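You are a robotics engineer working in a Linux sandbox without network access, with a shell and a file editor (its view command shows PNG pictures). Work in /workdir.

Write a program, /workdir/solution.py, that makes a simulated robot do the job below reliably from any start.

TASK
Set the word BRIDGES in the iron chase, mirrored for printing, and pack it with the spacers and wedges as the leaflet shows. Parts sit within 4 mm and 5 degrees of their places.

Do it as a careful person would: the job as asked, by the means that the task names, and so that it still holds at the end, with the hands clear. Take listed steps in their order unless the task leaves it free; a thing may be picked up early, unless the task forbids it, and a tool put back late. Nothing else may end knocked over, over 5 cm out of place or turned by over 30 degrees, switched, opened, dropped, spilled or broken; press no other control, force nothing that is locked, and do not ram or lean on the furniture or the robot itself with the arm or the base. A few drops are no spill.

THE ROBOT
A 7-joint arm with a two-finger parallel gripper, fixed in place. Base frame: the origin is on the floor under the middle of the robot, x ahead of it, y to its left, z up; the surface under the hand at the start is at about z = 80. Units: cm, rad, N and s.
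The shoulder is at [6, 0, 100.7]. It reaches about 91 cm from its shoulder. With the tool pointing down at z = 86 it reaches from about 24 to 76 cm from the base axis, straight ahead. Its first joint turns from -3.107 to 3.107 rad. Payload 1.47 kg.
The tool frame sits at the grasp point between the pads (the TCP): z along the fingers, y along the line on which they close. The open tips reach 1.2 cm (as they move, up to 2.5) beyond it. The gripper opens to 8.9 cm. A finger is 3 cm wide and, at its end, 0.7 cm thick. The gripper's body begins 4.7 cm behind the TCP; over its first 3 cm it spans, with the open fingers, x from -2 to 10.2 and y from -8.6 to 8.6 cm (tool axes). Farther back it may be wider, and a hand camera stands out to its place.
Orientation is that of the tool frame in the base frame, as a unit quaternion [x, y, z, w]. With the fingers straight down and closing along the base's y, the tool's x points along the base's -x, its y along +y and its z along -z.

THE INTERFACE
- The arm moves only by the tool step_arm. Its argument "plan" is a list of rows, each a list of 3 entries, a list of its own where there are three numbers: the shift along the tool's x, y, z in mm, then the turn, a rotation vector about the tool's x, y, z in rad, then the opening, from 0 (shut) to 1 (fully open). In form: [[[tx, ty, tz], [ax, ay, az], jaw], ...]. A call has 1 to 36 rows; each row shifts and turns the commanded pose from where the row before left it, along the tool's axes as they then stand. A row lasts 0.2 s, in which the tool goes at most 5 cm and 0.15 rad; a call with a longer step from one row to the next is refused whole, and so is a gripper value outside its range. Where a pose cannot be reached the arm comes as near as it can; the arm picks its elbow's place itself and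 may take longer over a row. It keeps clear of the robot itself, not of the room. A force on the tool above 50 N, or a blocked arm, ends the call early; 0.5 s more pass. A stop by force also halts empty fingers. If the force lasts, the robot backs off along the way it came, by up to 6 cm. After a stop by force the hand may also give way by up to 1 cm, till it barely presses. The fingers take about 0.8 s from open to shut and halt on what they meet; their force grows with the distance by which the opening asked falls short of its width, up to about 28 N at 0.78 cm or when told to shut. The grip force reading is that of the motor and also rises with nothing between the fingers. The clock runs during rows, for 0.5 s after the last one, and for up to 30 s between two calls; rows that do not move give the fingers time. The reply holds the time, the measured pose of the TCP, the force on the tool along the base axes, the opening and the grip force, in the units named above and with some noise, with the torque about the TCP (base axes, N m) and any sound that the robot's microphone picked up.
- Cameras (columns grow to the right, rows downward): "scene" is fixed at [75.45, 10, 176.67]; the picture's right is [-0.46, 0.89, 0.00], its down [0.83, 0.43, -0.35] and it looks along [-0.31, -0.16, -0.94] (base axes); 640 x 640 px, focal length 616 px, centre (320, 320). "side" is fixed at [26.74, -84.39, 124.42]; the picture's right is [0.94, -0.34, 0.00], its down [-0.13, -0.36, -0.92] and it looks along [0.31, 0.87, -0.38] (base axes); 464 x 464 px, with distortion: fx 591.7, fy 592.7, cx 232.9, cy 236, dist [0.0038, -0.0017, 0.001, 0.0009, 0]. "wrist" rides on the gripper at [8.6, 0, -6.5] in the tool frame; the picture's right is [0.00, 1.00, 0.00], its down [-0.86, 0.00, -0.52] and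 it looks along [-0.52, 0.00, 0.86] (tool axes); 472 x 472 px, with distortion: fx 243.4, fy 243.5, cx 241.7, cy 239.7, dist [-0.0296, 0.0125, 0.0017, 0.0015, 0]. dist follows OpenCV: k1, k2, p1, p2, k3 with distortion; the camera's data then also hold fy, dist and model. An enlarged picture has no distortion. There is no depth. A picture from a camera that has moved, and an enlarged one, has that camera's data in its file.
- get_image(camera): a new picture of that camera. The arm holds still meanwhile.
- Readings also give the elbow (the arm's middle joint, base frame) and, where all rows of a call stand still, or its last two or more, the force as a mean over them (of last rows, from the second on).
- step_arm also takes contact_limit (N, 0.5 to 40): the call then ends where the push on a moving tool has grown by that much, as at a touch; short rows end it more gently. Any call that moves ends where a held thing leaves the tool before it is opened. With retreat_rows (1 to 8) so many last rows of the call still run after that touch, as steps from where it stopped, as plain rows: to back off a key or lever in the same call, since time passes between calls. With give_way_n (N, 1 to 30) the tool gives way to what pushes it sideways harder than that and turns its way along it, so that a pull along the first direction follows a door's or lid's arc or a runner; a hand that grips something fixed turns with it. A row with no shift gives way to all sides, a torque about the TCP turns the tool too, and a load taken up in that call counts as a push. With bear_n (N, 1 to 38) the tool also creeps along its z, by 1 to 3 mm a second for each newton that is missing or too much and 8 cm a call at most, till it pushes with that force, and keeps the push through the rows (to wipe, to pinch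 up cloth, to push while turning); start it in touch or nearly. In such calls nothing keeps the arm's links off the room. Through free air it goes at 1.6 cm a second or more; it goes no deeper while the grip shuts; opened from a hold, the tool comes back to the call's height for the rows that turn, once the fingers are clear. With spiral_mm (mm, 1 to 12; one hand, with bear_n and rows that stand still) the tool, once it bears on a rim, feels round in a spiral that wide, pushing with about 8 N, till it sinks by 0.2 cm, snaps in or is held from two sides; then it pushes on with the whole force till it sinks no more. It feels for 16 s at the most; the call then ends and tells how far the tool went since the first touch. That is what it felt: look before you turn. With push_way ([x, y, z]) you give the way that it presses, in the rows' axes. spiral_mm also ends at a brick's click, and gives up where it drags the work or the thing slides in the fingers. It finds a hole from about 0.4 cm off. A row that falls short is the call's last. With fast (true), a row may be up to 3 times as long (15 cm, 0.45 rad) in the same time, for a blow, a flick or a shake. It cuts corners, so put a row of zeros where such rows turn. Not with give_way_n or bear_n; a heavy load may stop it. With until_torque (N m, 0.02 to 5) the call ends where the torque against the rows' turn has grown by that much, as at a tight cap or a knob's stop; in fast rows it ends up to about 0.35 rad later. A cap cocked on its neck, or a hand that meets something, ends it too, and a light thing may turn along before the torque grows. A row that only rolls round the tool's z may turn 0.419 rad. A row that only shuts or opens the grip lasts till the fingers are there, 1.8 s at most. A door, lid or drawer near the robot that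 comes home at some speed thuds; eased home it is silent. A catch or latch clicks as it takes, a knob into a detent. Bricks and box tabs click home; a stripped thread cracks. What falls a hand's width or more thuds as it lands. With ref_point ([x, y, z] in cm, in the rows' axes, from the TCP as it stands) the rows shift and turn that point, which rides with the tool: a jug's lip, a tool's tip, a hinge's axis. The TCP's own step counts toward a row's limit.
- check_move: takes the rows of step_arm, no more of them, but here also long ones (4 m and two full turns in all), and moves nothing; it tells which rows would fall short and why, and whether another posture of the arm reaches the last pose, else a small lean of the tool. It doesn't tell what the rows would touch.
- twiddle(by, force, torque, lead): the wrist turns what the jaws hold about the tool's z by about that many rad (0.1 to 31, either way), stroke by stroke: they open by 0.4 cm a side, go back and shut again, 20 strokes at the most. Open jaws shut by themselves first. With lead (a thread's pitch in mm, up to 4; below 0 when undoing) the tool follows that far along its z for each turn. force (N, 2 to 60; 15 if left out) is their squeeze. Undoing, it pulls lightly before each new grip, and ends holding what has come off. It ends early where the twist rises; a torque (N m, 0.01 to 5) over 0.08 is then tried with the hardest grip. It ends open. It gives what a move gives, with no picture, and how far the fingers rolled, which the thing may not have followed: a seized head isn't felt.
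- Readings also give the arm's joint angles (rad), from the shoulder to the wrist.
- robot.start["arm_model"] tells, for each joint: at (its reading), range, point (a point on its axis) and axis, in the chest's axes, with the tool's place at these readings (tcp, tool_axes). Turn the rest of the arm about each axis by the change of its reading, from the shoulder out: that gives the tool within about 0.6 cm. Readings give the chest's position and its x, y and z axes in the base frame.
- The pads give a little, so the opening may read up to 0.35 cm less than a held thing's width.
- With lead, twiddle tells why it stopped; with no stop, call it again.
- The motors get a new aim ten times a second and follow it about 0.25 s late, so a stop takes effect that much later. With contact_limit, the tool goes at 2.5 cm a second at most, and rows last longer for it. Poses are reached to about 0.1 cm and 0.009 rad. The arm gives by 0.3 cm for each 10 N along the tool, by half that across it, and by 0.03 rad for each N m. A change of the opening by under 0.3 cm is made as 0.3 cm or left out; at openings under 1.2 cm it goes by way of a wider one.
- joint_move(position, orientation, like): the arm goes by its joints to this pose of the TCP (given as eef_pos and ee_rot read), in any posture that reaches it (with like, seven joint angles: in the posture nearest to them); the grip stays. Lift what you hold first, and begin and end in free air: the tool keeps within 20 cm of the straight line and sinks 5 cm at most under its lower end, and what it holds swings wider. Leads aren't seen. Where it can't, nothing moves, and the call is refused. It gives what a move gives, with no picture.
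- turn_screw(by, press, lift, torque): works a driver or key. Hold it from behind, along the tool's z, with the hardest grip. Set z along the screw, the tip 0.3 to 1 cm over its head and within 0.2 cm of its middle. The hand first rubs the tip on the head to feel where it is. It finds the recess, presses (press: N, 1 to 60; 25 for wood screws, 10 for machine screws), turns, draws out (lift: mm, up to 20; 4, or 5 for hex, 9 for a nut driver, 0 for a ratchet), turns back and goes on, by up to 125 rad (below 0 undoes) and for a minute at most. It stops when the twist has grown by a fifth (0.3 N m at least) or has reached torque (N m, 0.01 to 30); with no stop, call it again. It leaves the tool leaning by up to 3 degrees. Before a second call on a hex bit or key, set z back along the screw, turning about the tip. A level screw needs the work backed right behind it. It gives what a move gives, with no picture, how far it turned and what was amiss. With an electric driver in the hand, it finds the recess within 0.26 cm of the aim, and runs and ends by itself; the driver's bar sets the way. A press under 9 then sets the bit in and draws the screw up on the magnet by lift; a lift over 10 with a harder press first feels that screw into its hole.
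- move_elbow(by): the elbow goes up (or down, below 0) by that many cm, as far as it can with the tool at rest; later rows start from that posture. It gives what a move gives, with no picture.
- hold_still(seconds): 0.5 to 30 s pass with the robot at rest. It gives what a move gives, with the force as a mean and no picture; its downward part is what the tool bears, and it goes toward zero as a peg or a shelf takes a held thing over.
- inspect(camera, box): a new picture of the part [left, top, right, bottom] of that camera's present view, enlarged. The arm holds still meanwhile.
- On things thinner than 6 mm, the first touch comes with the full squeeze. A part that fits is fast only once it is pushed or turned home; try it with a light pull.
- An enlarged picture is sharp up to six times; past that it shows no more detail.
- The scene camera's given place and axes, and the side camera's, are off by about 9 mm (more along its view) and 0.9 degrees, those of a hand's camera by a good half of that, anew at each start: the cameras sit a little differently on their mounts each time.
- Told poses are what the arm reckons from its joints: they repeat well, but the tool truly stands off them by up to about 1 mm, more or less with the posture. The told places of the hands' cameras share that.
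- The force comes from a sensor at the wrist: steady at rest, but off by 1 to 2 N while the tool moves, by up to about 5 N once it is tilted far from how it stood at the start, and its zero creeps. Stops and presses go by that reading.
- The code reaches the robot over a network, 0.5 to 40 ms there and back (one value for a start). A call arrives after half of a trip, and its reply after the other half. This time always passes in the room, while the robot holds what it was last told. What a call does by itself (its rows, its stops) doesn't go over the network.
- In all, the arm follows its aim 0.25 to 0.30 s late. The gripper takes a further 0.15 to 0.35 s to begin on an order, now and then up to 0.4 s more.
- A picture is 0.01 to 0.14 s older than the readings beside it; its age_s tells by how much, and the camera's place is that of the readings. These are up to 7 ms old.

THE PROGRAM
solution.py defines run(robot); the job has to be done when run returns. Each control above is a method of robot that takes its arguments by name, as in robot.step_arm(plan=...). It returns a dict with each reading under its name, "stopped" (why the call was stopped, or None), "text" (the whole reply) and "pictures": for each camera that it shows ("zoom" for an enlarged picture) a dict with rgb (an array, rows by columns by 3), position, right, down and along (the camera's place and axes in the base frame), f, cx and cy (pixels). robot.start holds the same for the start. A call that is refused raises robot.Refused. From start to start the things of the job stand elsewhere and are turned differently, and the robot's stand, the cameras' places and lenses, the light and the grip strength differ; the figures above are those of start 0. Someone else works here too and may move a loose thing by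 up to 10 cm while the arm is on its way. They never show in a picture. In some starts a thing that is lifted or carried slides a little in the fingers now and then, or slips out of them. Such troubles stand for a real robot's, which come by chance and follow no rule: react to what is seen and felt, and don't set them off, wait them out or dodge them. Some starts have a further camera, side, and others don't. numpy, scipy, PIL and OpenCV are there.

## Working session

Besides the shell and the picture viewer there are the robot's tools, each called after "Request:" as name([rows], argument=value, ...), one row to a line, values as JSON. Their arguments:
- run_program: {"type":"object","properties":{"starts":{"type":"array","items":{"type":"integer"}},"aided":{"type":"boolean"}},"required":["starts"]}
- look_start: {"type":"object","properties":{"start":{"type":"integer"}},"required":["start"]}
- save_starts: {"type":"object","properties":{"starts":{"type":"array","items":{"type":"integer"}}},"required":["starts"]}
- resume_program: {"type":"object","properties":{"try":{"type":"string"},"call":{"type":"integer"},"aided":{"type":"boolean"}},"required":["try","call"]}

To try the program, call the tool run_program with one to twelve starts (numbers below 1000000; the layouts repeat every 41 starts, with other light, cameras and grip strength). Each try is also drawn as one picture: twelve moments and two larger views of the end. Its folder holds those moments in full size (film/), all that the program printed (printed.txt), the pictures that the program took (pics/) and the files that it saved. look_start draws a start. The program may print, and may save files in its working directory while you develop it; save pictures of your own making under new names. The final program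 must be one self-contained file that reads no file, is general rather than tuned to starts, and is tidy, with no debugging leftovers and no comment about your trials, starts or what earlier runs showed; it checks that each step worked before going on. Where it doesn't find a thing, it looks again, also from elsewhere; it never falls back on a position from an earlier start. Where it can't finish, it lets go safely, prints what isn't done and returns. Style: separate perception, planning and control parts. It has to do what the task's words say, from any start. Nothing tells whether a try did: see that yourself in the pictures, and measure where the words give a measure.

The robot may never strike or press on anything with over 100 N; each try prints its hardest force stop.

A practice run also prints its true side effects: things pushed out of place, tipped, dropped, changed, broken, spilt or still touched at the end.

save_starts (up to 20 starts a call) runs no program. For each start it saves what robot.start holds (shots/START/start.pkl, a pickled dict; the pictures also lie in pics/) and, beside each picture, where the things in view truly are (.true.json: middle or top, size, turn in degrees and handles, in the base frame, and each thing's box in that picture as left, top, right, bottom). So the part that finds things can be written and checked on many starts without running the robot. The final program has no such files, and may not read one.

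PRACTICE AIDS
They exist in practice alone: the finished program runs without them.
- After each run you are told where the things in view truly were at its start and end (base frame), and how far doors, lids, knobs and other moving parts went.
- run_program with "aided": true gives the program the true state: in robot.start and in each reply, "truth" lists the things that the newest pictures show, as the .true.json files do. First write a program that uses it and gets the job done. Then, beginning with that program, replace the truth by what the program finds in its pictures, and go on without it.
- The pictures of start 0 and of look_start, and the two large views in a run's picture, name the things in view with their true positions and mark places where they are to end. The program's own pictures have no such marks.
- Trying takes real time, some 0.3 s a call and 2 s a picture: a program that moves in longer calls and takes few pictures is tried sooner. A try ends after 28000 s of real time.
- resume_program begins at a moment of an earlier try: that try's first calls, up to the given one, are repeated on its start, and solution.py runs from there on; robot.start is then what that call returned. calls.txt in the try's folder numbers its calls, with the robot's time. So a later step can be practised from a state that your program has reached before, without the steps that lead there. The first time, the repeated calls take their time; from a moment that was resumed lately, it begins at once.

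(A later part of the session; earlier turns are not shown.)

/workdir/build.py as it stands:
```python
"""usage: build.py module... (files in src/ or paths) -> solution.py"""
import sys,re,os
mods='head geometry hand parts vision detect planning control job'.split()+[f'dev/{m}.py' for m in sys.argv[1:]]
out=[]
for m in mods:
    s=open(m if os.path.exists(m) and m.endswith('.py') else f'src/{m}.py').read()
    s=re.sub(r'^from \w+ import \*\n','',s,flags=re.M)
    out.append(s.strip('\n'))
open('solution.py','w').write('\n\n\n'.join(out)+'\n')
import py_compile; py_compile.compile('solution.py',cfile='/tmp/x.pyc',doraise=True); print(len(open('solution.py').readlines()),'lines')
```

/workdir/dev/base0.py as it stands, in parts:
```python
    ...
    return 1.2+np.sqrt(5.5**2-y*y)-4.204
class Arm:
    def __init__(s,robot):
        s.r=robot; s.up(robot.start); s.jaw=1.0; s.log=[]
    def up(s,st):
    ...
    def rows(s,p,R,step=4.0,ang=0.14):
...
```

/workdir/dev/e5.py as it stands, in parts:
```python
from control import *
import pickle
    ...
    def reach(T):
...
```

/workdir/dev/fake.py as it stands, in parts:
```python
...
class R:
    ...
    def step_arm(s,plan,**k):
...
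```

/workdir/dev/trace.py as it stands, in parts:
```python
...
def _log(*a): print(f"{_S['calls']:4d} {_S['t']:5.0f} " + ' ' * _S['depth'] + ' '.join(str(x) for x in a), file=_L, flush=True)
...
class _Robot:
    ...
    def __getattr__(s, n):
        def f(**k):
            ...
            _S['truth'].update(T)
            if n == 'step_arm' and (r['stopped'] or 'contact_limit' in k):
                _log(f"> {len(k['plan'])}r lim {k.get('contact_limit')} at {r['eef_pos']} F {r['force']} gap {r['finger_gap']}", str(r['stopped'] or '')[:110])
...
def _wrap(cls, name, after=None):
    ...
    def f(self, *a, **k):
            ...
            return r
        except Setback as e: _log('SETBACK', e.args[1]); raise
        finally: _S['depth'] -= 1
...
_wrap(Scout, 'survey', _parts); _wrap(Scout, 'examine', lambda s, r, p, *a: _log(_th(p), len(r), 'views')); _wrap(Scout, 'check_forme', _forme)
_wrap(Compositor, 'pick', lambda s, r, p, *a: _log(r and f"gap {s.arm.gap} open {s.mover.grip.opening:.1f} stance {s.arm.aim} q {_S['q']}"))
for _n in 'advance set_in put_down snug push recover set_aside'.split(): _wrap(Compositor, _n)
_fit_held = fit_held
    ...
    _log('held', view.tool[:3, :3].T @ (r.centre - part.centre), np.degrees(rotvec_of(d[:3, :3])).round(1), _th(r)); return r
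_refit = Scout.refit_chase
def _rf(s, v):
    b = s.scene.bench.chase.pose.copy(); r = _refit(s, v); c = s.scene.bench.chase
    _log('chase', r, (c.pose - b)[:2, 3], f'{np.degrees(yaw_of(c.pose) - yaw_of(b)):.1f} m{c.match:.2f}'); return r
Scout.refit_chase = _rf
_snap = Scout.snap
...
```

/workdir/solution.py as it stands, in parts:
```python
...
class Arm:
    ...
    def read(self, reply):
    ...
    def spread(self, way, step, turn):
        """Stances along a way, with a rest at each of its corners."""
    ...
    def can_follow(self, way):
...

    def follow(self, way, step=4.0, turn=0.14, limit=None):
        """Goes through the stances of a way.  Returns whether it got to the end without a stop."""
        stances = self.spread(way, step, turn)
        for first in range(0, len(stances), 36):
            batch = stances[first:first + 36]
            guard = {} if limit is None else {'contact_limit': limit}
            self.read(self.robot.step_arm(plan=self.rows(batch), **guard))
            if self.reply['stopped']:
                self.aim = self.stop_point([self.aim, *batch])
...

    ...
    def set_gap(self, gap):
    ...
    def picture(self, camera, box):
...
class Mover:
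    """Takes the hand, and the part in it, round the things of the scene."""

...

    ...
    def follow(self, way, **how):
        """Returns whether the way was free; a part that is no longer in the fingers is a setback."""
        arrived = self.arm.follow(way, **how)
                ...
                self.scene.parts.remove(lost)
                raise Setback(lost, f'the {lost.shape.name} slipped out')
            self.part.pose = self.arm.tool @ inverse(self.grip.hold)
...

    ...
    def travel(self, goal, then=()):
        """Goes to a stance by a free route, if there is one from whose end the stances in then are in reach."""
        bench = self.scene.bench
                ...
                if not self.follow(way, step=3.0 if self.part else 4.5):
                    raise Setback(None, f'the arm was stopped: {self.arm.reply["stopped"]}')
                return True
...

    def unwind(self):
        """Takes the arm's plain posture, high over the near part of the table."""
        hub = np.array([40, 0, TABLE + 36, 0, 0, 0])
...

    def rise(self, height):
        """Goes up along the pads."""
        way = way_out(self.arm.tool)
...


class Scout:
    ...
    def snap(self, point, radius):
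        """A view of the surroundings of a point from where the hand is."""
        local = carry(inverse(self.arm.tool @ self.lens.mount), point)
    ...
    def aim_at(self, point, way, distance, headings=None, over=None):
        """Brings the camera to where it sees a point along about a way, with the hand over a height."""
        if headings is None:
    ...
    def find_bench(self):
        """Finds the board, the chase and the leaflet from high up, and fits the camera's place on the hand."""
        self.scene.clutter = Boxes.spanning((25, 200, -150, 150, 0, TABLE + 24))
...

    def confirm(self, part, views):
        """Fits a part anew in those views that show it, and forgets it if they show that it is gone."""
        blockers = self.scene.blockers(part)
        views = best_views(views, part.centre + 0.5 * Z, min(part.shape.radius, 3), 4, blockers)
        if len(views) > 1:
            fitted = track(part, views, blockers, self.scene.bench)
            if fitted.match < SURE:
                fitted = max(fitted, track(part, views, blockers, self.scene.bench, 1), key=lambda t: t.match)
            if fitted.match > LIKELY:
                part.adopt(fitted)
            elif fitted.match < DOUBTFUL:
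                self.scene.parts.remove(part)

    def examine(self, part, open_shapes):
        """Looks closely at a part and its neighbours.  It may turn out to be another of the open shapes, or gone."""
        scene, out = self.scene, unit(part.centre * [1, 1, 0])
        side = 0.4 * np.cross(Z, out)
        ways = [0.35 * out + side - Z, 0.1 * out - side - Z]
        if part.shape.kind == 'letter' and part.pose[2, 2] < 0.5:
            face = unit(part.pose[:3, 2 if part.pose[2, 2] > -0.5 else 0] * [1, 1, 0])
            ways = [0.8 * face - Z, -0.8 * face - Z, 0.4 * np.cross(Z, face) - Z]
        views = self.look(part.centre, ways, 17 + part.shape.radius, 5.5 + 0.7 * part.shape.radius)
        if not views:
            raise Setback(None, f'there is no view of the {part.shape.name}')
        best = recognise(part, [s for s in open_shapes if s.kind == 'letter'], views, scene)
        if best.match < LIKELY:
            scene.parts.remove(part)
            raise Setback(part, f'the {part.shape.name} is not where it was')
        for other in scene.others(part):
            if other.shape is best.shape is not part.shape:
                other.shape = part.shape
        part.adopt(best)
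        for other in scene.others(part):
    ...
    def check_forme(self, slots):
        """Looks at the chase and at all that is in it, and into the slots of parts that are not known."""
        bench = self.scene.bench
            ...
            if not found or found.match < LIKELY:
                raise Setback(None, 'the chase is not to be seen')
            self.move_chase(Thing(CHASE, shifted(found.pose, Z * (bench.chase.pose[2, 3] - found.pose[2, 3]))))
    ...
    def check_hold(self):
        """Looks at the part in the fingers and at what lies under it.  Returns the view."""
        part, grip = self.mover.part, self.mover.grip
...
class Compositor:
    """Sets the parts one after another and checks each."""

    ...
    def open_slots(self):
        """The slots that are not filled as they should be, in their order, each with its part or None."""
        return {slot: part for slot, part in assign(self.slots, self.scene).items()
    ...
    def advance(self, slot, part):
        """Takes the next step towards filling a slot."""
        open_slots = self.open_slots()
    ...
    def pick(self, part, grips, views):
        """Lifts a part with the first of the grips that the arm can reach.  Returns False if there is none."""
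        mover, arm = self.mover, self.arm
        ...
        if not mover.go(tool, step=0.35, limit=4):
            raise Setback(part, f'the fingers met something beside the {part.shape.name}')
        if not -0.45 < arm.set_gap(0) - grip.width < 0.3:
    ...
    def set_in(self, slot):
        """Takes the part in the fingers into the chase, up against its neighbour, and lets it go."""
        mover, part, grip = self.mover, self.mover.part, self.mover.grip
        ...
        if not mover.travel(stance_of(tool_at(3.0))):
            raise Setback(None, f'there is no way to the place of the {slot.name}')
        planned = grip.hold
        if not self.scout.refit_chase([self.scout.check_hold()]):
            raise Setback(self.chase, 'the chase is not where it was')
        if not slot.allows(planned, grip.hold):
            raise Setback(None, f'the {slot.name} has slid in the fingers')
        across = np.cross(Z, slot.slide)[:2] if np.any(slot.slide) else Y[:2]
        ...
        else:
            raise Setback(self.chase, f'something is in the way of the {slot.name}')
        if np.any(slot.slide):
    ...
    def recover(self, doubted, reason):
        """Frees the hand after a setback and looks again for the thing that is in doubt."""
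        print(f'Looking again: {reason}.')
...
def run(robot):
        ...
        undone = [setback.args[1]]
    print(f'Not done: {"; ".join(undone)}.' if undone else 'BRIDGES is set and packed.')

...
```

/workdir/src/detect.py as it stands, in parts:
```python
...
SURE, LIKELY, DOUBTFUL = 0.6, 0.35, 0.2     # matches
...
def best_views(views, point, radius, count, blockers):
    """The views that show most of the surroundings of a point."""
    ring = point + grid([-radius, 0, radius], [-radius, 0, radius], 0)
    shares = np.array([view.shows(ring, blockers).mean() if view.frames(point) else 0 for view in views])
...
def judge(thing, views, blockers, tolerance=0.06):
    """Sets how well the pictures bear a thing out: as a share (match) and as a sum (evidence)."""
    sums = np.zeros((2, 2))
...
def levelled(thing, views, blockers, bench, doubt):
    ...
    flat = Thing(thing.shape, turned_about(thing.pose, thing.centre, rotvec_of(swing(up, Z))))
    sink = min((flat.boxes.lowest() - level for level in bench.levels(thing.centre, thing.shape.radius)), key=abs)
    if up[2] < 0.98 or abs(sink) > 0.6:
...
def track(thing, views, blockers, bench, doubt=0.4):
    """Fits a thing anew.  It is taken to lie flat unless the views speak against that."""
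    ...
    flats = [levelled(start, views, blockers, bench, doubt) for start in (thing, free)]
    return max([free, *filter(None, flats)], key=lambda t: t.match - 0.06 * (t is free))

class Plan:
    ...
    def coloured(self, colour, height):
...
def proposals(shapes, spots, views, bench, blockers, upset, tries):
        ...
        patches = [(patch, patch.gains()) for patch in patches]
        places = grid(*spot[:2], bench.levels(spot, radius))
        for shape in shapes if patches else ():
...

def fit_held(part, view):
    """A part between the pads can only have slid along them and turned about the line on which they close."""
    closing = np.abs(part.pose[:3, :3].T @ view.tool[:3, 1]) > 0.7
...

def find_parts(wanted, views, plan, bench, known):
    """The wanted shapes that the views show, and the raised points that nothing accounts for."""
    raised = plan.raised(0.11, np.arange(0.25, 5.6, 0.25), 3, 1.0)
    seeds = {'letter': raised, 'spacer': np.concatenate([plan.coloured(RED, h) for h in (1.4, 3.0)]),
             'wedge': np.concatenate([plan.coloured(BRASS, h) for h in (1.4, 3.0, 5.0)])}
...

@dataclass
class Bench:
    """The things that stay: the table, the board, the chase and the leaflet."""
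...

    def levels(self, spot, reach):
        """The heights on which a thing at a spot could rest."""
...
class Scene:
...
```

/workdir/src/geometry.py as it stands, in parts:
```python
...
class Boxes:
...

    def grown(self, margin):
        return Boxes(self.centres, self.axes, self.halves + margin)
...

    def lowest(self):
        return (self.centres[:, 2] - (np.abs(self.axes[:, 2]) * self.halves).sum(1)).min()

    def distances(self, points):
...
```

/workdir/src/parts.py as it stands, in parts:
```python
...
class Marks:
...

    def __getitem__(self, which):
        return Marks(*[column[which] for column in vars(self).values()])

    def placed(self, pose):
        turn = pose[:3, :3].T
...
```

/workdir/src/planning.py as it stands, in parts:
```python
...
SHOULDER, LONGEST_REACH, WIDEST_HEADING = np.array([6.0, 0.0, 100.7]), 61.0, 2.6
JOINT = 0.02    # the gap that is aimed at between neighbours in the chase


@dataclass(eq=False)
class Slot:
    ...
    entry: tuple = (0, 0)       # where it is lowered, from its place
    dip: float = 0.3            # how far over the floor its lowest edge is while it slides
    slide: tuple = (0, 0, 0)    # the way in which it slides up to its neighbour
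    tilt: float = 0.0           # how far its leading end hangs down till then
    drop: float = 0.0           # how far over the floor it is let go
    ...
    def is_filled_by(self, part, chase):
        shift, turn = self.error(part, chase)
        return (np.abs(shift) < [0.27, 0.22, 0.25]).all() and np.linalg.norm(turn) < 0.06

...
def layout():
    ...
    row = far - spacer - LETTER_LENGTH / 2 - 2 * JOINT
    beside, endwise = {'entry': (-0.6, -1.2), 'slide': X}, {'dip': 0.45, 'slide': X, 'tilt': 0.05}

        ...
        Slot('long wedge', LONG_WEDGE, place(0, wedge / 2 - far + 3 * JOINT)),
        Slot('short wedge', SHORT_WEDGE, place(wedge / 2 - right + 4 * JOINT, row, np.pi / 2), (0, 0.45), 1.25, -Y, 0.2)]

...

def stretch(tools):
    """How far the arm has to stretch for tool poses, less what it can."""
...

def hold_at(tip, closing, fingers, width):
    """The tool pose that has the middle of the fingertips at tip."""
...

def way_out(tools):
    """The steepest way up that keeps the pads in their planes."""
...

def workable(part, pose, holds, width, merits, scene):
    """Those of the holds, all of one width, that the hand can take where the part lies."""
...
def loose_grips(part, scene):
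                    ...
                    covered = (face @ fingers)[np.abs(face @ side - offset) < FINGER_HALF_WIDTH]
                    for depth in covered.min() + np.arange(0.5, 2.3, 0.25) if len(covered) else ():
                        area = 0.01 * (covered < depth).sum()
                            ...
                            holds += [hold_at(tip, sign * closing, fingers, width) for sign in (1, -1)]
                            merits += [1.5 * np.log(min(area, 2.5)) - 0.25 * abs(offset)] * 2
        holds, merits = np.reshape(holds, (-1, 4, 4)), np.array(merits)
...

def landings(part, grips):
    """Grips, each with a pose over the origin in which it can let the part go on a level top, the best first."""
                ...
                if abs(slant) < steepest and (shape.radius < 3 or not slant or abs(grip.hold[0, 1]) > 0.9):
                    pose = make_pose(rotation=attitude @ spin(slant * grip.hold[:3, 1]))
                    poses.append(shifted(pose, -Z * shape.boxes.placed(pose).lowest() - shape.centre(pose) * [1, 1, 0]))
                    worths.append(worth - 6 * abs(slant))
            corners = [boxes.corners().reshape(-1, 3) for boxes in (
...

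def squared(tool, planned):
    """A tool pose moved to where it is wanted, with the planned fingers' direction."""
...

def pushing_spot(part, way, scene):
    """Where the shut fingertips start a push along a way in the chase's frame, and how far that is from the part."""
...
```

```bash
cd /workdir && cp -r src /tmp/src_v1 && python3 - <<'EOF'
def sub(path, *pairs):
    s=open(path).read()
    for a,b in pairs:
        assert s.count(a)==1,(path,a,s.count(a))
        s=s.replace(a,b)
    open(path,'w').write(s)
def cut(path,start,end,new):
    s=open(path).read(); i=s.index(start); j=s.index(end,i) if end else len(s); open(path,'w').write(s[:i]+new+s[j:])

sub('src/geometry.py',
('''    def grown(self, margin):''','''    def __getitem__(self, which):
        return Boxes(self.centres[which], self.axes[which], self.halves[which])

    def grown(self, margin):'''),
('''    def lowest(self):
        return (self.centres[:, 2] - (np.abs(self.axes[:, 2]) * self.halves).sum(1)).min()
''','''    def tops(self):
        return self.centres[:, 2] + (np.abs(self.axes[:, 2]) * self.halves).sum(1)

    def lowest(self):
        return (2 * self.centres[:, 2] - self.tops()).min()
'''))

sub('src/detect.py',
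("ring = point + grid([-radius, 0, radius], [-radius, 0, radius], 0)","ring = point + grid([-radius, 0, radius], [-radius, 0, radius], 1.3)"),
("bench.levels(thing.centre, thing.shape.radius))","bench.levels(thing.centre, thing.shape.radius, blockers))"),
("bench.levels(spot, radius))","bench.levels(spot, radius, blockers))"),
("t.match - 0.06 * (t is free)","t.match - 0.11 * (t is free)"),
("np.arange(0.25, 5.6, 0.25), 3, 1.0)","np.arange(0.25, 6.6, 0.25), 3, 1.0)"),
("plan.coloured(RED, h) for h in (1.4, 3.0)]","plan.coloured(RED, h) for h in (1.4, 3.0, 5.0)]"),
)
cut('src/detect.py','def fit_held(','def find_parts(','''def fit_held(part, view, gap):
    """A part between the pads stays put, or sinks and turns between them; it seldom slides sideways."""
    closing, up = view.tool[:3, 1], way_out(view.tool)
    pads = make_pose(carry(view.tool, Z * (tip_reach(gap) - 0.4)), np.array([np.cross(closing, up), closing, up]).T)
    wide, best = [0.7, 0.5, 0.35, 0.25, 0.15, 0.1], None
    for reaches, (sideways, down, turn), gain in (([0.15, 0.1], (0.02, 0.06, 0.01), 0), (wide, (0, 0.5, 0.15), 0.06),
                                                  (wide, (0.5, 0.5, 0.15), 0.2)):
        fitted = judge(fit(part, [view], reaches, [sideways, 0, down, 0, turn, 0], frame=pads), [view], Boxes())
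        if best is None or fitted.match > max(best.match + gain, LIKELY):
            best = fitted
    return best


''')
cut('src/detect.py','    def levels(self','@dataclass\nclass Scene','''    def levels(self, spot, reach, blockers):
        """The heights on which a thing at a spot could rest: the bench's, and the tops of the blockers there."""
        levels = []
        for thing, half, level in ((self.chase, np.array(CHASE_ROOM) / 2, self.chase.pose[2, 3] + CHASE_FLOOR),
                                   (self.board, np.array(BOARD.size[:2]) / 2, self.chase.pose[2, 3])):
            outside = (np.abs(carry(inverse(thing.pose), spot)[:2]) - half).max()
            if outside < 2:
                levels.append(level)
            if outside < -2 - reach * (thing is self.board):
                break
        else:
            levels.append(self.table)
        tops = blockers.tops()
        near = blockers.distances(np.c_[np.tile(spot[:2], (len(tops), 1)), tops]).diagonal() < 0.8
        for top in tops[near & (tops < self.table + 5)]:
            levels += [top] * bool(np.abs(top - levels).min() > 0.35)
        return levels


''')
s=open('src/detect.py').read().rstrip('\n')+'''

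    def confirm(self, part, views):
        """Fits a part anew in those views that show it, and forgets it if they show that it is gone."""
        blockers = self.blockers(part)
        views = best_views(views, part.centre, min(part.shape.radius, 3), 4, blockers)
        if len(views) > 1:
            fitted = track(part, views, blockers, self.bench)
            if fitted.match < SURE:
                fitted = max(fitted, recognise(part, [], views, self), key=lambda t: t.match - 0.1 * (t is not fitted))
            if fitted.match > LIKELY:
                part.adopt(fitted)
            elif fitted.match > DOUBTFUL:
                part.match = fitted.match
            else:
                self.parts.remove(part)

    def refit_chase(self, views, held=None):
        """Fits the chase anew.  Returns whether it is still about where it was."""
        blockers = solids_of(self.parts)
        fitted = fit(self.bench.chase, views, [0.4, 0.3, 0.2, 0.12, 0.1], [0.3, 0.3, 0, 0, 0, 0.03], blockers)
        if judge(fitted, views, blockers).match > LIKELY:
            self.move_chase(fitted, held)
        return fitted.match > LIKELY

    def move_chase(self, fitted, held=None):
        """Takes the chase to a new place, and the parts in it along."""
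        for part in self.others(held):
            if self.in_chase(part):
                part.pose = fitted.pose @ inverse(self.bench.chase.pose) @ part.pose
        self.bench.chase.adopt(fitted)
'''
open('src/detect.py','w').write(s)

# way_out belongs with the hand
cut('src/planning.py','def way_out(','def workable(','')
s=open('src/hand.py').read().rstrip('\n')+'''


def hold_at(tip, closing, fingers, gap):
    """The tool pose that has the middle of the fingertips at tip."""
    return make_pose(tip - fingers * tip_reach(gap), np.array([np.cross(closing, fingers), closing, fingers]).T)


def way_out(tools):
    """The steepest way up that keeps the pads in their planes."""
    closing = tools[..., :3, 1]
    return unit(Z - closing * closing[..., 2:])
'''
open('src/hand.py','w').write(s)
cut('src/planning.py','def hold_at(','def workable(','')
sub('src/planning.py',
("    dip: float = 0.3  ","    dip: float = 0.5  "),
("return (np.abs(shift) < [0.27, 0.22, 0.25]).all() and np.linalg.norm(turn) < 0.06","return part.match > LIKELY and np.linalg.norm(shift) < 0.29 and np.linalg.norm(turn) < 0.065"),
("JOINT = 0.02    # the gap that is aimed at between neighbours in the chase\n","JOINT = 0.02    # the gap that is aimed at between neighbours in the chase\nROLL = 0.52     # how far the hand rolls a lying spacer before it tips it over\n"),
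("covered.min() + np.arange(0.5, 2.3, 0.25) if len(covered) else ():","covered.min() + np.arange(0.25, 2.3, 0.25) if len(covered) else ():"),
("merits += [1.5 * np.log(min(area, 2.5)) - 0.25 * abs(offset)] * 2","shallow = depth - covered.min() < 0.4\n                            merits += [1.5 * np.log(min(area, 2.5)) - 0.25 * abs(offset) - 30 * shallow] * 2"),
('''def squared(''','''def rolling_grips(part, scene):
    """Grips on the upper third of a long spacer that lies on its side, the best first."""
    if part.shape is not LONG_SPACER or abs(part.pose[2, 1]) < 0.9:
        return []
    up, width = Y * np.sign(part.pose[2, 1]), LONG_SPACER.size[2]
    offsets, signs = grid(np.arange(-4, 5, 2), [1, -1], 0).T[:2]
    holds = [hold_at(offset * X + width / 2 * Z + 0.15 * up, sign * Z, -up, width) for offset, sign in zip(offsets, signs)]
    return sorted(workable(part, part.pose, np.array(holds), width, -0.25 * np.abs(offsets), scene), key=lambda grip: -grip.merit)


def rolled_landings(part):
    """Poses over the origin in which a spacer that lay on its side stands on one edge, rolled either way."""
    flat = swing(Y * np.sign(part.pose[2, 1]), Z)
    return [grounded(part.shape, spin(X * roll) @ flat) for roll in (ROLL, -ROLL)]


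def hindrances(part, loose, scene):
    """Those of the loose parts that keep the hand from a part, the likeliest first."""
    def frees(gone):
        return bool(loose_grips(part, replace(scene, parts=[other for other in scene.parts if other not in gone])))

    gaps = {other: other.boxes.gaps(part.boxes, 7).min() for other in loose if other is not part}
    near = sorted((other for other in gaps if gaps[other] < 7), key=gaps.get)
    return [other for other in near if frees([other])] or (near if near and frees(near) else [])


def drag_plan(part, scene):
    """A pose of the shut fingers on a part's top, and the shift that slides the part furthest into the open; or None."""
    obstacles = scene.obstacles(part)
    beside = obstacles[obstacles.tops() > part.boxes.lowest() + 0.4]
    angles = np.arange(16) * np.pi / 8
    shifts = np.concatenate([np.c_[np.cos(angles), np.sin(angles), 0 * angles] * length for length in (0.7, 1.5, 3)])
    steps = part.pose + make_pose(np.linspace(0, 1, 5)[:, None, None] * shifts) - np.eye(4)
    rooms = part.shape.boxes.clearances(steps, beside, 3).reshape(5, -1)
    merits = np.where(rooms.min(0) > min(rooms[0, 0], 0.2) - 0.1, rooms[-1], -np.inf)
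    merits -= 0.05 * np.linalg.norm(part.centre + shifts - scene.bench.board.centre, axis=1)
    top, across = np.r_[part.centre[:2], part.boxes.tops().max()], unit(np.cross(Z, part.pose[:3, 0] + 1e-3 * Y))
    offsets = grid([0, -1, 1, -2.5, 2.5], [0, -0.5, 0.5], 0) * [min(part.shape.radius / 3, 1), 1, 0]
    for offset, sign in itertools.product(offsets, (1, -1)):
        tool = hold_at(top + offset[0] * np.cross(across, Z) + offset[1] * across, sign * across, -Z, 0)
        if np.isfinite(merits.max()) and strain(tool) < 0 and hand_boxes(0).clearances(tool, obstacles, 1)[0] > 0.1:
            return tool, shifts[np.argmax(merits)]
    return None


def squared('''),
('''                    pose = make_pose(rotation=attitude @ spin(slant * grip.hold[:3, 1]))
                    poses.append(shifted(pose, -Z * shape.boxes.placed(pose).lowest() - shape.centre(pose) * [1, 1, 0]))
''','''                    poses.append(grounded(shape, attitude @ spin(slant * grip.hold[:3, 1])))
'''),
('''def landings(''','''def grounded(shape, attitude):
    """The pose in which a shape in an attitude stands over the origin."""
    pose = make_pose(rotation=attitude)
    return shifted(pose, -Z * shape.boxes.placed(pose).lowest() - shape.centre(pose) * [1, 1, 0])


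def landings('''))
cut('src/planning.py','def pushing_spot(',None,'''def fingertip_poses(point, chase):
    """The two poses of the shut fingers, tips at a point, in which their flat backs face the chase's long sides."""
    return [hold_at(point, sign * chase.pose[:3, 1], -Z, 0) for sign in (1, -1)]


def push_plan(part, slot, scene):
    """How the shut fingertips push a part up to its place, first away from the robot, then to the right.

    Returns their first spot, the way, the distance to the part and the distance from there; None if they don't fit.
    """
    chase = scene.bench.chase
    shift = slot.error(part, chase)[0]
    way = X if shift[1] > -0.15 and shift[0] < -0.15 and part.shape is not LONG_SPACER else Y
    corners = part.shape.boxes.placed(inverse(chase.pose) @ part.pose).corners().reshape(-1, 3)
    middle = corners.mean(0)
    face = middle + way * ((corners - middle) @ way).min()
    low = part.shape is LONG_SPACER and face[1] > 0
    height = CHASE_FLOOR + (0.4 if low else 1.2)
    thickness = FINGER_HALF_WIDTH if way is X else 1.3 if low or part.shape.kind == 'letter' else 0.8
    run_up, distance = 0.5, (face @ way - min(slot.shape.boxes.placed(slot.place).corners().reshape(-1, 3) @ way)) * -1
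    spots = [carry(chase.pose, [*(face + way * (advance - thickness))[:2], height]) for advance in (-run_up, distance - 0.35)]
    tools = np.array([fingertip_poses(spot, chase)[0] for spot in spots])
    if finger_boxes(0).clearances(tools, scene.obstacles(part), 1).min() < 0.05:
        return None
    return spots[0], chase.pose[:3, :3] @ way, run_up, distance
''')
sub('src/planning.py',
("    run_up, distance = 0.5, (face @ way - min(slot.shape.boxes.placed(slot.place).corners().reshape(-1, 3) @ way)) * -1\n",
 "    run_up, distance = 0.5, (slot.shape.boxes.placed(slot.place).corners() @ way).min() - face @ way\n"))
EOF
cat > src/job.py <<'EOF'
from control import *
# ======================================================================================
# The job
# ======================================================================================

TRIES = 16      # for each slot


class Compositor:
    """Sets the parts one after another and checks each."""

    def __init__(self, robot):
        self.arm, self.scene, self.slots = Arm(robot), Scene(), layout()
        self.mover = Mover(self.arm, self.scene)
        self.scout = Scout(self.mover)
        self.handler = Handler(self.mover, self.scout)
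        self.nudges = 0     # since a part was last set in

    def open_slots(self):
        """The slots that are not filled as they should be, in their order, each with its part or None."""
        if not self.scene.bench:
            return dict.fromkeys(self.slots)
        return {slot: part for slot, part in assign(self.slots, self.scene).items()
                if part is None or not slot.is_filled_by(part, self.scene.bench.chase)}

    def work(self):
        self.mover.get_ready()
        self.scout.find_bench()
        self.scout.survey_all()
        tries = dict.fromkeys(self.slots, 0)
        while self.open_slots() and max(tries.values()) < TRIES:
            slot, part = next(iter(self.open_slots().items()))
            tries[slot] += 1
            try:
                if self.arm.wound_up:
                    self.mover.unwind()
                self.advance(slot, part)
            except Setback as setback:
                self.recover(setback)

    def advance(self, slot, part):
        """Takes the next step towards filling a slot."""
        scene, handler = self.scene, self.handler
        if part is None:
            return self.scout.survey_all()
        views = self.examine(part)
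        if part.shape is not slot.shape or slot.is_filled_by(part, scene.bench.chase):
            return
        strays = [other for other in later_parts(slot, self.slots, scene) if scene.in_chase(other, 1.5)]
        if self.nudges < 3 and slot.is_near(part, scene.bench.chase) and handler.snug(part, slot):
            self.nudges += 1
        elif strays:
            return self.set_aside(strays[-1], self.examine(strays[-1]), slot)
        elif handler.pick(part, setting_grips(part, slot, scene), views):
            handler.set_in(slot)
            handler.snug(part, slot)
            self.nudges = 0
        else:
            return self.set_aside(part, views, slot)
        self.scout.check_forme(self.slots)

    def examine(self, part):
        return self.scout.examine(part, [slot.shape for slot in self.open_slots()])

    def set_aside(self, part, views, slot):
        """Puts a part on a free spot, upright if it can be; failing that, makes room round it."""
        scene, handler = self.scene, self.handler
        if handler.pick(part, rolling_grips(part, scene), views):
            return handler.roll_over()
        if handler.pick(part, staging_grips(part, scene), views):
            return handler.put_down()
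        for other in hindrances(part, later_parts(slot, self.slots, scene), scene):
            if handler.pick(other, staging_grips(other, scene), views):
                return handler.put_down()
        handler.drag(part)

    def recover(self, setback):
        """Frees the hand after a setback and looks again for the thing that is in doubt."""
        print(f'Looking again: {setback}.')
        doubted, chase = setback.doubted, self.scene.bench.chase
        try:
            self.handler.free_hand()
            if doubted is None:
                self.mover.unwind()
            elif doubted is not chase:
                self.scout.search_round(doubted.centre)
            if doubted and self.scene.in_chase(doubted, 8):
                self.scout.check_forme(self.slots)
        except Setback as second:
            print(f'That failed too: {second}.')

    def withdraw(self):
        """Puts down what is still held and takes the hand clear."""
        try:
            if self.mover.part:
                self.handler.free_hand()
            self.mover.travel(np.array([42, 0, TABLE + 28, self.arm.aim[3], 0, 0]))
        except Setback as setback:
            print(f'While withdrawing, {setback}.')


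def run(robot):
    compositor = Compositor(robot)
    try:
        compositor.work()
    except Exception as trouble:
        print(f'Giving up: {trouble}.')
    compositor.withdraw()
    undone = ', '.join(slot.name for slot in compositor.open_slots())
    print(f'Not in place: {undone}.' if undone else 'BRIDGES is set and packed.')
EOF
cp src/control.py src/arm.py && sed -i 's/^from control import/from arm import/' /dev/null && cat > src/control.py <<'EOF'
from arm import *
class Setback(Exception):
    """A step did not work; the job goes on after a new look at the thing that is in doubt."""

    def __init__(self, reason, doubted=None):
        super().__init__(reason)
        self.doubted = doubted


class Mover:
    """Takes the hand, and the part in it, round the things of the scene."""

    def __init__(self, arm, scene):
        self.arm, self.scene = arm, scene
        self.part = self.grip = None

    def body(self):
        hand = hand_boxes(self.arm.gap)
        return hand + self.part.shape.boxes.placed(inverse(self.grip.hold)) if self.part else hand

    def follow(self, way, **how):
        """Returns whether the way was free; a part that is no longer in the fingers is a setback."""
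        arrived = self.arm.follow(way, **how)
        if self.part:
            self.part.pose = self.arm.tool @ inverse(self.grip.hold)
            if not arrived:
                self.arm.set_gap(0)
            if self.arm.gap < self.grip.width - 0.45:
                lost, self.part = self.part, None
                self.scene.parts.remove(lost)
                raise Setback(f'the {lost.shape.name} slipped out', lost)
        return arrived

    def go(self, tool, **how):
        return self.follow([stance_of(tool, self.arm.aim[3])], **how)

    def shift(self, by, **how):
        return self.follow([self.arm.aim + np.r_[by, 0, 0, 0]], **how)

    def rise(self, height):
        """Goes up along the pads."""
        way = way_out(self.arm.tool)
        return self.shift(way * height / way[2], step=1.2)

    def feel(self, way, distance, limit, beyond=0.5):
        """Goes along a way till a touch that is expected after a distance.  Returns how far it went."""
        start = self.arm.tool[:3, 3]

        def left():
            return distance - way @ (self.arm.tool[:3, 3] - start)

        if distance > 0.7:
            self.shift(way * (distance - 0.5), step=0.25, limit=limit + 2)
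        for _ in range(3):
            if self.shift(way * (left() + beyond), step=0.06, limit=limit) or left() < 0.22:
                break
        return distance - left()

    def travel(self, goal, then=()):
        """Goes to a stance by a free route, if there is one from whose end the stances in then are in reach."""
        bench = self.scene.bench
        level = (bench.chase.pose[2, 3] if bench else TABLE) + (3.3 if self.part else 5)
        ways = routes(self.arm.aim, goal, self.body(), self.scene.obstacles(self.part), level)
        for way in itertools.islice(ways, 3):
            if self.arm.can_follow([*way, *then]):
                if not self.follow(way, step=3.0 if self.part else 4.5):
                    raise Setback(f'the arm was stopped: {self.arm.reply["stopped"]}')
                return True
        return False

    def unwind(self):
        """Takes the arm's plain posture, high over the near part of the table."""
        hub = np.array([40, 0, TABLE + 36, 0, 0, 0])
        if self.travel(hub):
            self.arm.unwind(hub)

    def get_ready(self):
        """Shuts the fingers, which frees the camera's view, and goes up to the plain posture."""
        self.arm.opening = 0
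        self.shift(Z * max(TABLE + 34 - self.arm.aim[2], 0))
        self.unwind()


class Scout:
    """Takes the wrist camera about and has the scene brought up to date."""

    def __init__(self, mover):
        self.mover, self.arm, self.scene = mover, mover.arm, mover.scene
        self.lens = Lens(self.arm.robot.start['pictures']['wrist'], self.arm.tool)
        self.chance = np.random.default_rng(0)

    def snap(self, point, radius):
        """A view of the surroundings of a point from where the hand is."""
        local = carry(inverse(self.arm.tool @ self.lens.mount), point)
        half = np.clip(radius / local[2] * self.lens.focal, 45, self.lens.size.min() / 2)
        middle = np.clip(local[:2] / local[2] * self.lens.focal + self.lens.centre, half, self.lens.size - half)
        return View(self.arm.picture('wrist', [*(middle - half), *(middle + half)]), self.arm.tool, self.arm.gap, self.lens)

    def aim_at(self, point, way, distance, headings=None, over=None):
        """Brings the camera to where it sees a point along about a way, with the hand over a height."""
        if headings is None:
            headings = [self.arm.aim[3], *np.radians([-135, -90, -45, 0, 45, 90, 135])]
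        obstacles = self.scene.obstacles()
        if over:
            obstacles += Boxes.spanning((-100, 200, -150, 150, 0, over - 1.5))
        stances = viewpoints(point, way, distance, headings, self.lens.mount, self.arm.aim, self.mover.body(), obstacles,
                             self.scene.blockers_at(point))
        return any(self.mover.travel(stance) for stance in itertools.islice(stances, 0, 24, 4))

    def look(self, point, ways, distance, radius, **how):
        return [self.snap(point, radius) for way in ways if self.aim_at(point, way, distance, **how)]

    def find_bench(self):
        """Finds the board, the chase and the leaflet from high up, and fits the camera's place on the hand."""
        self.scene.clutter = Boxes.spanning((25, 200, -150, 150, 0, TABLE + 24))
        views = []
        for x, ys in ((58, (-22, 0, 22)), (48, (40, 0, -40)), (68, (-30, 0, 30))):
            for y in ys:
                views += self.look(np.array([x, y, TABLE]), [-Z], 42, np.inf, headings=[0.0], over=TABLE + 30)
            bench = find_bench(views, TABLE) if views else None
            if bench and min(thing.match for thing in vars(bench).values()) > LIKELY:
                break
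        else:
            raise Setback('the board with the chase was not found')
        self.scene.bench, self.scene.clutter, middle = bench, Boxes(), bench.chase.centre
        for heading, way, distance in ((90, (0.1, 0, -1), 30), (90, (0.2, -0.55, -1), 21), (90, (0.1, 0.25, -1), 21),
                                       (0, (0.5, 0, -1), 22), (0, (0.05, 0, -1), 22), (-90, (0.1, -0.25, -1), 21),
                                       (-90, (0.2, 0.55, -1), 21), (-90, (0.1, 0, -1), 30)):
            views += self.look(middle, [way], distance, 13.5, headings=[np.radians(heading)], over=bench.table + 8)
        calibrate(bench, views)
        if bench.chase.match < LIKELY:
            raise Setback('the chase could not be measured')

    def survey(self, middle, half_size, spacing, distance):
        """Looks an area over for the parts that are not known; while none is, also for other things that stand tall."""
        scene, views, wide = self.scene, [], []
        xs, ys = (np.linspace(-half, half, int(np.ceil(2 * half / spacing - 0.4)) + 1) for half in half_size)
        headings, over = ([0.0], 29) if distance > 30 else (None, 10)
        for k, y in enumerate(ys if self.arm.aim[1] < middle[1] else ys[::-1]):
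            for x in xs[::-1 if k % 2 else 1]:
                point = np.array([middle[0] + x, middle[1] + y, scene.bench.chase.pose[2, 3]])
                if self.aim_at(point, -Z, distance, headings, scene.bench.table + over):
                    views.append(self.snap(point, 0.55 * distance))
                    wide += [] if scene.parts else [self.snap(point, np.inf)]
        if views:
            for part in [part for part in scene.parts if not scene.in_chase(part)]:
                scene.confirm(part, views)
            plan = Plan(views, middle, np.array(half_size) + 0.3 * distance, scene.bench.table, scene.bench.leaflet.solid)
            found, litter = find_parts(without(PARTS, scene.parts), views, plan, scene.bench, scene.parts)
            scene.parts += found
            if wide:
                scene.litter, scene.clutter = litter, find_clutter(wide, scene.bench, scene.parts)

    def survey_all(self):
        shift = self.chance.uniform(-4, 4, 3) if self.scene.parts else 0
        self.survey(self.scene.bench.chase.centre + shift, (14, 40), 15, 38)

    def search_round(self, point):
        self.survey(point + self.chance.uniform(-1.5, 1.5, 3), (8, 8), 9, 27)

    def examine(self, part, open_shapes):
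        """Looks closely at a part and its neighbours.  It may turn out to be another of the open shapes, or gone."""
        scene, out = self.scene, unit(part.centre * [1, 1, 0])
        side = 0.4 * np.cross(Z, out)
        ways = [0.35 * out + side - Z, 0.1 * out - side - Z]
        if part.shape.kind == 'letter' and part.pose[2, 2] < 0.5:
            face = unit(part.pose[:3, 2 if part.pose[2, 2] > -0.5 else 0] * [1, 1, 0])
            ways = [0.8 * face - Z, -0.8 * face - Z, 0.4 * np.cross(Z, face) - Z]
        views = self.look(part.centre, ways, 17 + part.shape.radius, 5.5 + 0.7 * part.shape.radius)
        if not views:
            raise Setback(f'there is no view of the {part.shape.name}')
        best = recognise(part, [shape for shape in open_shapes if shape.kind == 'letter'], views, scene)
        if best.match < LIKELY:
            scene.parts.remove(part)
            raise Setback(f'the {part.shape.name} is not where it was', part)
        for other in scene.others(part):
            if other.shape is best.shape is not part.shape:
                other.shape = part.shape
        part.adopt(best)
        for other in scene.others(part):
            if other.boxes.gaps(part.boxes, 4).min() < 4 and not scene.in_chase(other):
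                scene.confirm(other, views)
        return views

    def check_forme(self, slots):
        """Looks at the chase and at all that is in it, and into the slots of parts that are not known."""
        scene, bench, side = self.scene, self.scene.bench, np.sign(self.arm.aim[3])
        ways = [(0.5, -0.25 * side, -1), (0.03, 0.25 * side, -1)]
        views = self.look(bench.chase.centre + 1.5 * Z, ways, 21, 14)
        if not scene.refit_chase(views):
            wide = self.look(bench.chase.centre, ways, 38, np.inf, over=bench.table + 29)
            found = find_chase(wide, bench.board) if wide else None
            if not found or found.match < LIKELY:
                raise Setback('the chase is not to be seen')
            scene.move_chase(Thing(CHASE, shifted(found.pose, Z * (bench.chase.pose[2, 3] - found.pose[2, 3]))))
            views = self.look(bench.chase.centre + 1.5 * Z, ways, 21, 14)
            scene.refit_chase(views)
        for part in [part for part in scene.parts if scene.in_chase(part, 1)]:
            scene.confirm(part, views)
        for slot in slots:
            if slot.shape in without(PARTS, scene.parts):
                guess = track(Thing(slot.shape, bench.chase.pose @ slot.place), views, scene.blockers(), bench, 1)
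                scene.parts += choose([guess], [slot.shape], boxes_of(scene.parts), 0.5)

    def check_hold(self):
        """Looks at the part in the fingers and at what lies under it.  Returns the view."""
        part, grip = self.mover.part, self.mover.grip
        view = self.snap(part.centre, np.inf if part.shape.radius > 3 or self.scene.in_chase(part, 3) else 6)
        part.adopt(fit_held(part, view, self.arm.gap))
        grip.hold = inverse(part.pose) @ self.arm.tool
        return view


class Handler:
    """Takes, puts, turns over and pushes the parts."""

    def __init__(self, mover, scout):
        self.mover, self.scout, self.arm, self.scene = mover, scout, mover.arm, mover.scene

    def pick(self, part, grips, views):
        """Lifts a part with the first of the grips that the arm can reach.  Returns False if there is none."""
        mover, arm, name = self.mover, self.arm, part.shape.name
        for grip in itertools.islice(grips, 6):
            pose = (part.turned() if grip.turned else part).pose
            tool = pose @ grip.hold
            back = way_out(tool) * (3 + np.ptp(part.boxes.corners()[..., 2]) / 4)
            if mover.travel(stance_of(shifted(tool, back)), [stance_of(tool)]):
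                break
        else:
            return False
        part.pose = pose
        arm.set_gap(grip.opening)
        view, blockers = self.scout.snap(part.centre, 4 + part.shape.radius), self.scene.blockers(part)
        part.adopt(track(part, [*views, view], blockers, self.scene.bench))
        if judge(Thing(part.shape, part.pose), [view], blockers, 0.1).match < DOUBTFUL:
            self.scene.parts.remove(part)
            raise Setback(f'the {name} is no longer there', part)
        if np.linalg.norm((part.pose @ grip.hold - tool)[:3, 3]) < 0.5:
            tool = squared(part.pose @ grip.hold, tool)
        mover.go(shifted(tool, back))
        if not any(mover.go(tool, step=step, limit=4) for step in (0.35, 0.1)):
            raise Setback(f'the fingers met something beside the {name}', part)
        if not -0.45 < arm.set_gap(0) - grip.width < 0.3:
            arm.set_gap(grip.opening)
            raise Setback(f'the fingers did not close on the {name} as they should', part)
        mover.part, mover.grip = part, Grip(inverse(pinched(part, arm.tool, grip)) @ arm.tool, grip.width, grip.opening)
        mover.shift(3 * Z, step=1.0)
        return True

    def let_go(self, play):
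        self.mover.part = None
        self.arm.set_gap(self.mover.grip.width + play)
        self.mover.rise(3.2)

    def touch_down(self, landings):
        """Takes the part in the fingers to a free spot and lowers it in one of the landings.  Returns whether it could."""
        mover, part, grip = self.mover, self.mover.part, self.mover.grip
        poses = (pose for landing in landings for pose in itertools.islice(rests(part, grip, landing, self.scene), 0, 24, 6))
        for pose in itertools.islice(poses, 16):
            if mover.travel(stance_of(shifted(pose @ grip.hold, 2.5 * Z)), [stance_of(pose @ grip.hold)]):
                mover.feel(-Z, 2.5, 2)
                return True
        return False

    def put_down(self):
        """Puts the part in the fingers on a free spot, or else on what is under it."""
        part = self.mover.part
        self.scout.check_hold()
        if not self.touch_down(landing for _, landing in landings(part, [self.mover.grip])):
            self.mover.feel(-Z, part.boxes.lowest() - self.scene.bench.table, 2)
        part.pose = settled(part)
        self.let_go(1.2)

    def roll_over(self):
        """Sets the lying spacer in the fingers on one edge and tips it upright with the upper finger."""
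        mover, part = self.mover, self.mover.part
        mover.grip.opening = mover.grip.width + 0.3
        if not self.touch_down(rolled_landings(part)):
            return self.put_down()
        way = -unit(self.arm.tool[:3, 2] * [1, 1, 0])
        mover.part = None
        self.arm.set_gap(mover.grip.opening)
        mover.follow([self.arm.aim + np.r_[way * ahead + Z * up, 0, 0, 0] for ahead, up in ((0.5, 0.28), (1.5, 0.4))], step=0.1)
        mover.shift(2.5 * Z, step=0.5)
        part.pose = turned_about(shifted(part.pose, 1.1 * way), part.centre + 1.1 * way, np.cross(Z, way) * (np.pi / 2 - ROLL))
        part.pose = shifted(settled(part), -0.2 * Z)

    def free_hand(self):
        self.mover.rise(3)
        if self.mover.part:
            self.put_down()

    def set_in(self, slot):
        """Takes the part in the fingers into the chase, up against its neighbour, and lets it go."""
        mover, part, grip, chase = self.mover, self.mover.part, self.mover.grip, self.scene.bench.chase

        def tool_at(height, offset=(0, 0)):
            return chase.pose @ slot.on_way_in(height, offset) @ grip.hold

        if not mover.travel(stance_of(tool_at(3.0))):
            raise Setback(f'there is no way to the place of the {slot.name}')
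        planned = grip.hold
        if not self.scene.refit_chase([self.scout.check_hold()], part):
            raise Setback('the chase is not where it was', chase)
        if not slot.allows(planned, grip.hold):
            raise Setback(f'the {slot.name} has slid in the fingers')
        across = np.cross(Z, slot.slide)[:2] if np.any(slot.slide) else Y[:2]
        for offset in (0, 0.2, -0.2):
            mover.go(tool_at(3.0, offset * across))
            if any(mover.go(tool_at(max(slot.dip, 0.6), offset * across), step=step, limit=2.5) for step in (0.25, 0.08)):
                break
            mover.shift(Z * 0.8)
        else:
            raise Setback(f'something is in the way of the {slot.name}', chase)
        if np.any(slot.slide):
            mover.go(tool_at(slot.dip, offset * across), step=0.1, limit=2)
            way = chase.pose[:3, :3] @ slot.slide
            mover.feel(way, -np.dot(slot.entry, slot.slide[:2]), 1.3, slot.overrun)
            if slot.tilt:
                end = part.pose[:3, 3] + way * slot.shape.size[0] / 2
                level = turned_about(pose_of(self.arm.aim), end, np.cross(way, Z) * slot.tilt)
                mover.go(level, step=0.1, turn=0.01, limit=3)
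                mover.shift(-0.1 * way, step=0.05, limit=2)
        if not slot.drop:
            mover.feel(-Z, part.pose[2, 3] - chase.pose[2, 3] - CHASE_FLOOR, 2)
        part.pose = shifted(part.pose, -Z * slot.drop)
        self.let_go(0.5)

    def fingertips_over(self, tools, height):
        """Brings the shut fingers over one of some poses."""
        self.arm.set_gap(0)
        stances = sorted((stance_of(shifted(tool, height * Z)) for tool in tools), key=lambda s: abs(s[3] - self.arm.aim[3]))
        if not any(self.mover.travel(stance) for stance in stances):
            raise Setback('there is no way for the fingertips')

    def snug(self, part, slot):
        """Presses a wedge down, or pushes another part up to its place.  Returns False if the fingers don't fit."""
        mover, chase = self.mover, self.scene.bench.chase
        if slot.shape.kind == 'wedge':
            proud = slot.error(part, chase)[0][2]
            self.fingertips_over(fingertip_poses(carry(part.pose, Z * part.shape.size[2]), chase), 1)
            part.pose = shifted(part.pose, -Z * (mover.feel(-Z, 1 + max(proud, 0), 6) > 1.3) * proud)
            mover.rise(2.5)
            return True
        plan = push_plan(part, slot, self.scene)
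        if plan:
            spot, way, run_up, distance = plan
            self.fingertips_over(fingertip_poses(spot, chase), 2.2)
            if not any(mover.go(make_pose(spot + tip_reach(0) * Z, self.arm.tool[:3, :3]), step=step, limit=3) for step in (0.35, 0.1)):
                raise Setback(f'the fingers met something beside the {part.shape.name}', chase)
            part.pose = shifted(part.pose, way * np.clip(mover.feel(way, run_up + distance, 1.2, 0.35) - run_up, 0, distance))
            mover.follow([self.arm.aim + np.r_[-0.5 * way + Z * rise, 0, 0, 0] for rise in (0, 2.5)], step=1.2)
        return bool(plan)

    def drag(self, part):
        """Slides a part that cannot be gripped into the open, with the fingertips bearing on its top."""
        plan = drag_plan(part, self.scene)
        if not plan:
            raise Setback(f'the {part.shape.name} cannot be taken', part)
        tool, shift = plan
        self.fingertips_over([tool], 1.5)
        self.mover.feel(-Z, 1.5, 2, 1.5)
        self.mover.shift(shift, step=0.12, bear=3)
        self.mover.rise(3)
        part.pose = shifted(part.pose, shift)
        self.scene.confirm(part, self.scout.look(part.centre, [0.3 * X - Z, 0.4 * Y - Z], 17 + part.shape.radius, 7 + part.shape.radius))
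EOF
python3 - <<'EOF'
def sub(path, *pairs):
    s=open(path).read()
    for a,b in pairs:
        assert s.count(a)==1,(path,a,s.count(a))
        s=s.replace(a,b)
    open(path,'w').write(s)
import os; os.chdir('/workdir')
sub('src/arm.py',
('''    def follow(self, way, step=4.0, turn=0.14, limit=None):
        """Goes through the stances of a way.  Returns whether it got to the end without a stop."""
        stances = self.spread(way, step, turn)
''','''    def follow(self, way, step=4.0, turn=0.14, limit=None, bear=None):
        """Goes through the stances of a way, up to a contact limit or bearing down.  Returns whether it got to the end."""
        stances = self.spread(way, step, turn)
        forces = {name: force for name, force in (('contact_limit', limit), ('bear_n', bear)) if force}
'''),
('''            guard = {} if limit is None else {'contact_limit': limit}
            self.read(self.robot.step_arm(plan=self.rows(batch), **guard))
''','''            self.read(self.robot.step_arm(plan=self.rows(batch), **forces))
'''),
('''

class Arm:''','''
TABLE = 80.0    # the height of the table top, roughly


class Arm:'''))
sub('src/planning.py',
('''    tilt: float = 0.0  ''','''    overrun: float = 0.1        # how far beyond its place it may slide in feeling for that
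    tilt: float = 0.0  '''),
("{'dip': 0.45, 'slide': X, 'tilt': 0.05}","{'dip': 0.45, 'slide': X, 'overrun': 0.3, 'tilt': 0.05}"),
("(0, 0.45), 1.25, -Y, 0.2)]","(0, 0.45), 1.25, -Y, 0.15, 0.2)]"),
('''def stretch(''','''def later_parts(slot, slots, scene):
    """The known parts for the slots after a slot, in their order."""
    parts = assign(slots, scene)
    return [parts[later] for later in slots[slots.index(slot) + 1:] if parts[later]]


def stretch('''))
sub('build.py',("planning control job","planning arm control job"))
s=open('dev/trace.py').read()
s=s.replace("_log('SETBACK', e.args[1]); raise","(getattr(e, 'seen', 0) or _log('SETBACK', e)); e.seen = 1; raise")
s=s.replace("c.chase","c.scene.bench.chase").replace("_wrap(Compositor, 'pick'","_wrap(Handler, 'pick'")
s=s.replace("for _n in 'advance set_in put_down snug push recover set_aside'.split(): _wrap(Compositor, _n)","for _n in 'advance recover set_aside'.split(): _wrap(Compositor, _n)\nfor _n in 'set_in put_down snug roll_over drag'.split(): _wrap(Handler, _n)\n_work = Compositor.work\ndef _w(s):\n    try: _work(s)\n    except Exception: _log(traceback.format_exc()); raise\nCompositor.work = _w")
s=s.replace("def fit_held(part, view):\n    r = _fit_held(part, view)","def fit_held(part, view, gap):\n    r = _fit_held(part, view, gap)")
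s=s.replace("""_refit = Scout.refit_chase
def _rf(s, v):
    b = s.scene.bench.chase.pose.copy(); r = _refit(s, v); c = s.scene.bench.chase""","""_refit = Scene.refit_chase
def _rf(s, *v):
    b = s.bench.chase.pose.copy(); r = _refit(s, *v); c = s.bench.chase""").replace("Scout.refit_chase = _rf","Scene.refit_chase = _rf")
s=s.replace("'contact_limit' in k)","'contact_limit' in k or 'bear_n' in k)")
open('dev/trace.py','w').write(s)
EOF
python3 build.py trace; cat dev/fake.py | head -60; cat dev/t7.py
```

```text
1889 lines
"""Runs the program on a dummy robot (blank pictures) to catch plain errors up to the first look."""
import sys,pickle; sys.path.insert(0,'src')
from job import *
st=pickle.load(open('shots/17/start.pkl','rb'))
class R:
    start=st; Refused=Exception
    def __init__(s): s.T=make_pose(st['eef_pos'],Rotation.from_quat(st['ee_rot']).as_matrix())
    def step_arm(s,plan,**k):
        for t,r,j in plan: s.T=s.T@make_pose(np.array(t)/10,spin(r))
        print(len(plan),stance_of(s.T).round(2))
        return dict(eef_pos=s.T[:3,3],ee_rot=Rotation.from_matrix(s.T[:3,:3]).as_quat(),finger_gap=j*8.89,force=[0,0,0],stopped=None)
    def check_move(s,plan): return {}
    def inspect(s,**k): return dict(pictures=dict(zoom=st['pictures']['wrist']))
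run(R())
from data import *
from planning import *
def scene_of(s):
    cp,F,rest=pickle.load(open('dev/scenes.pkl','rb'))[s]
    bench=Bench(Thing(CHASE,cp),Thing(BOARD,shifted(cp,[-3.2,0,-1.5])),Thing(LEAFLET,shifted(cp,[7.45,-1.4,-1.5])))
    return Scene(bench,[Thing(PARTS[i],p if PARTS[i].kind!='spacer' or p[2,2]>-.5 else p@make_pose([0,0,1.6],spin(X*np.pi))) for i,p in F],Boxes(),rest)
if __name__=='__main__':
  for s in sorted(RUNS):
    sc=scene_of(s); slots=layout(); o=f'{s}:'
    for sl in slots:
        p=assign(slots,sc)[sl]
        for k in range(3):
            t0=time.time(); g=setting_grips(p,sl,sc)
            if g: o+=f" {g[0].merit:.1f}"+('n' if g[0].opening-g[0].width<1 else ''); p.pose=sc.bench.chase.pose@sl.place; break
            g=next(staging_grips(p,sc),None)
            if g is None: o+=f'\n   {sl.name} STUCK {p.centre}'; p.pose=sc.bench.chase.pose@sl.place; break
            l=landings(p,[g])[0][1]; r=next(rests(p,g,l,sc)); d=np.degrees
            o+=f"\n   {sl.name} at {p.centre} tilt {d(tilt_of(p.pose)):.0f} w{g.width:.1f} m{g.merit:.1f} lean {d(lean_of(p.pose@g.hold)):.0f}>{d(lean_of(r@g.hold)):.0f} rest {r[:3,3]} tilt {d(tilt_of(r)):.0f} {time.time()-t0:.1f}s"
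            up=r[2,:3]; a=np.argmax(abs(up)); R=swing(r[:3,a]*np.sign(up[a]),Z)@r[:3,:3]; lo=p.shape.boxes.placed(r).lowest(); p.pose=make_pose(r[:3,3],R); p.pose=shifted(p.pose,Z*(lo-p.boxes.lowest()))
            if p.shape.kind=='spacer' and p.pose[2,2]<-.5: p.pose=p.pose@make_pose([0,0,1.6],spin(X*np.pi))
    print(o)sed: couldn't edit /dev/null: not a regular file
```

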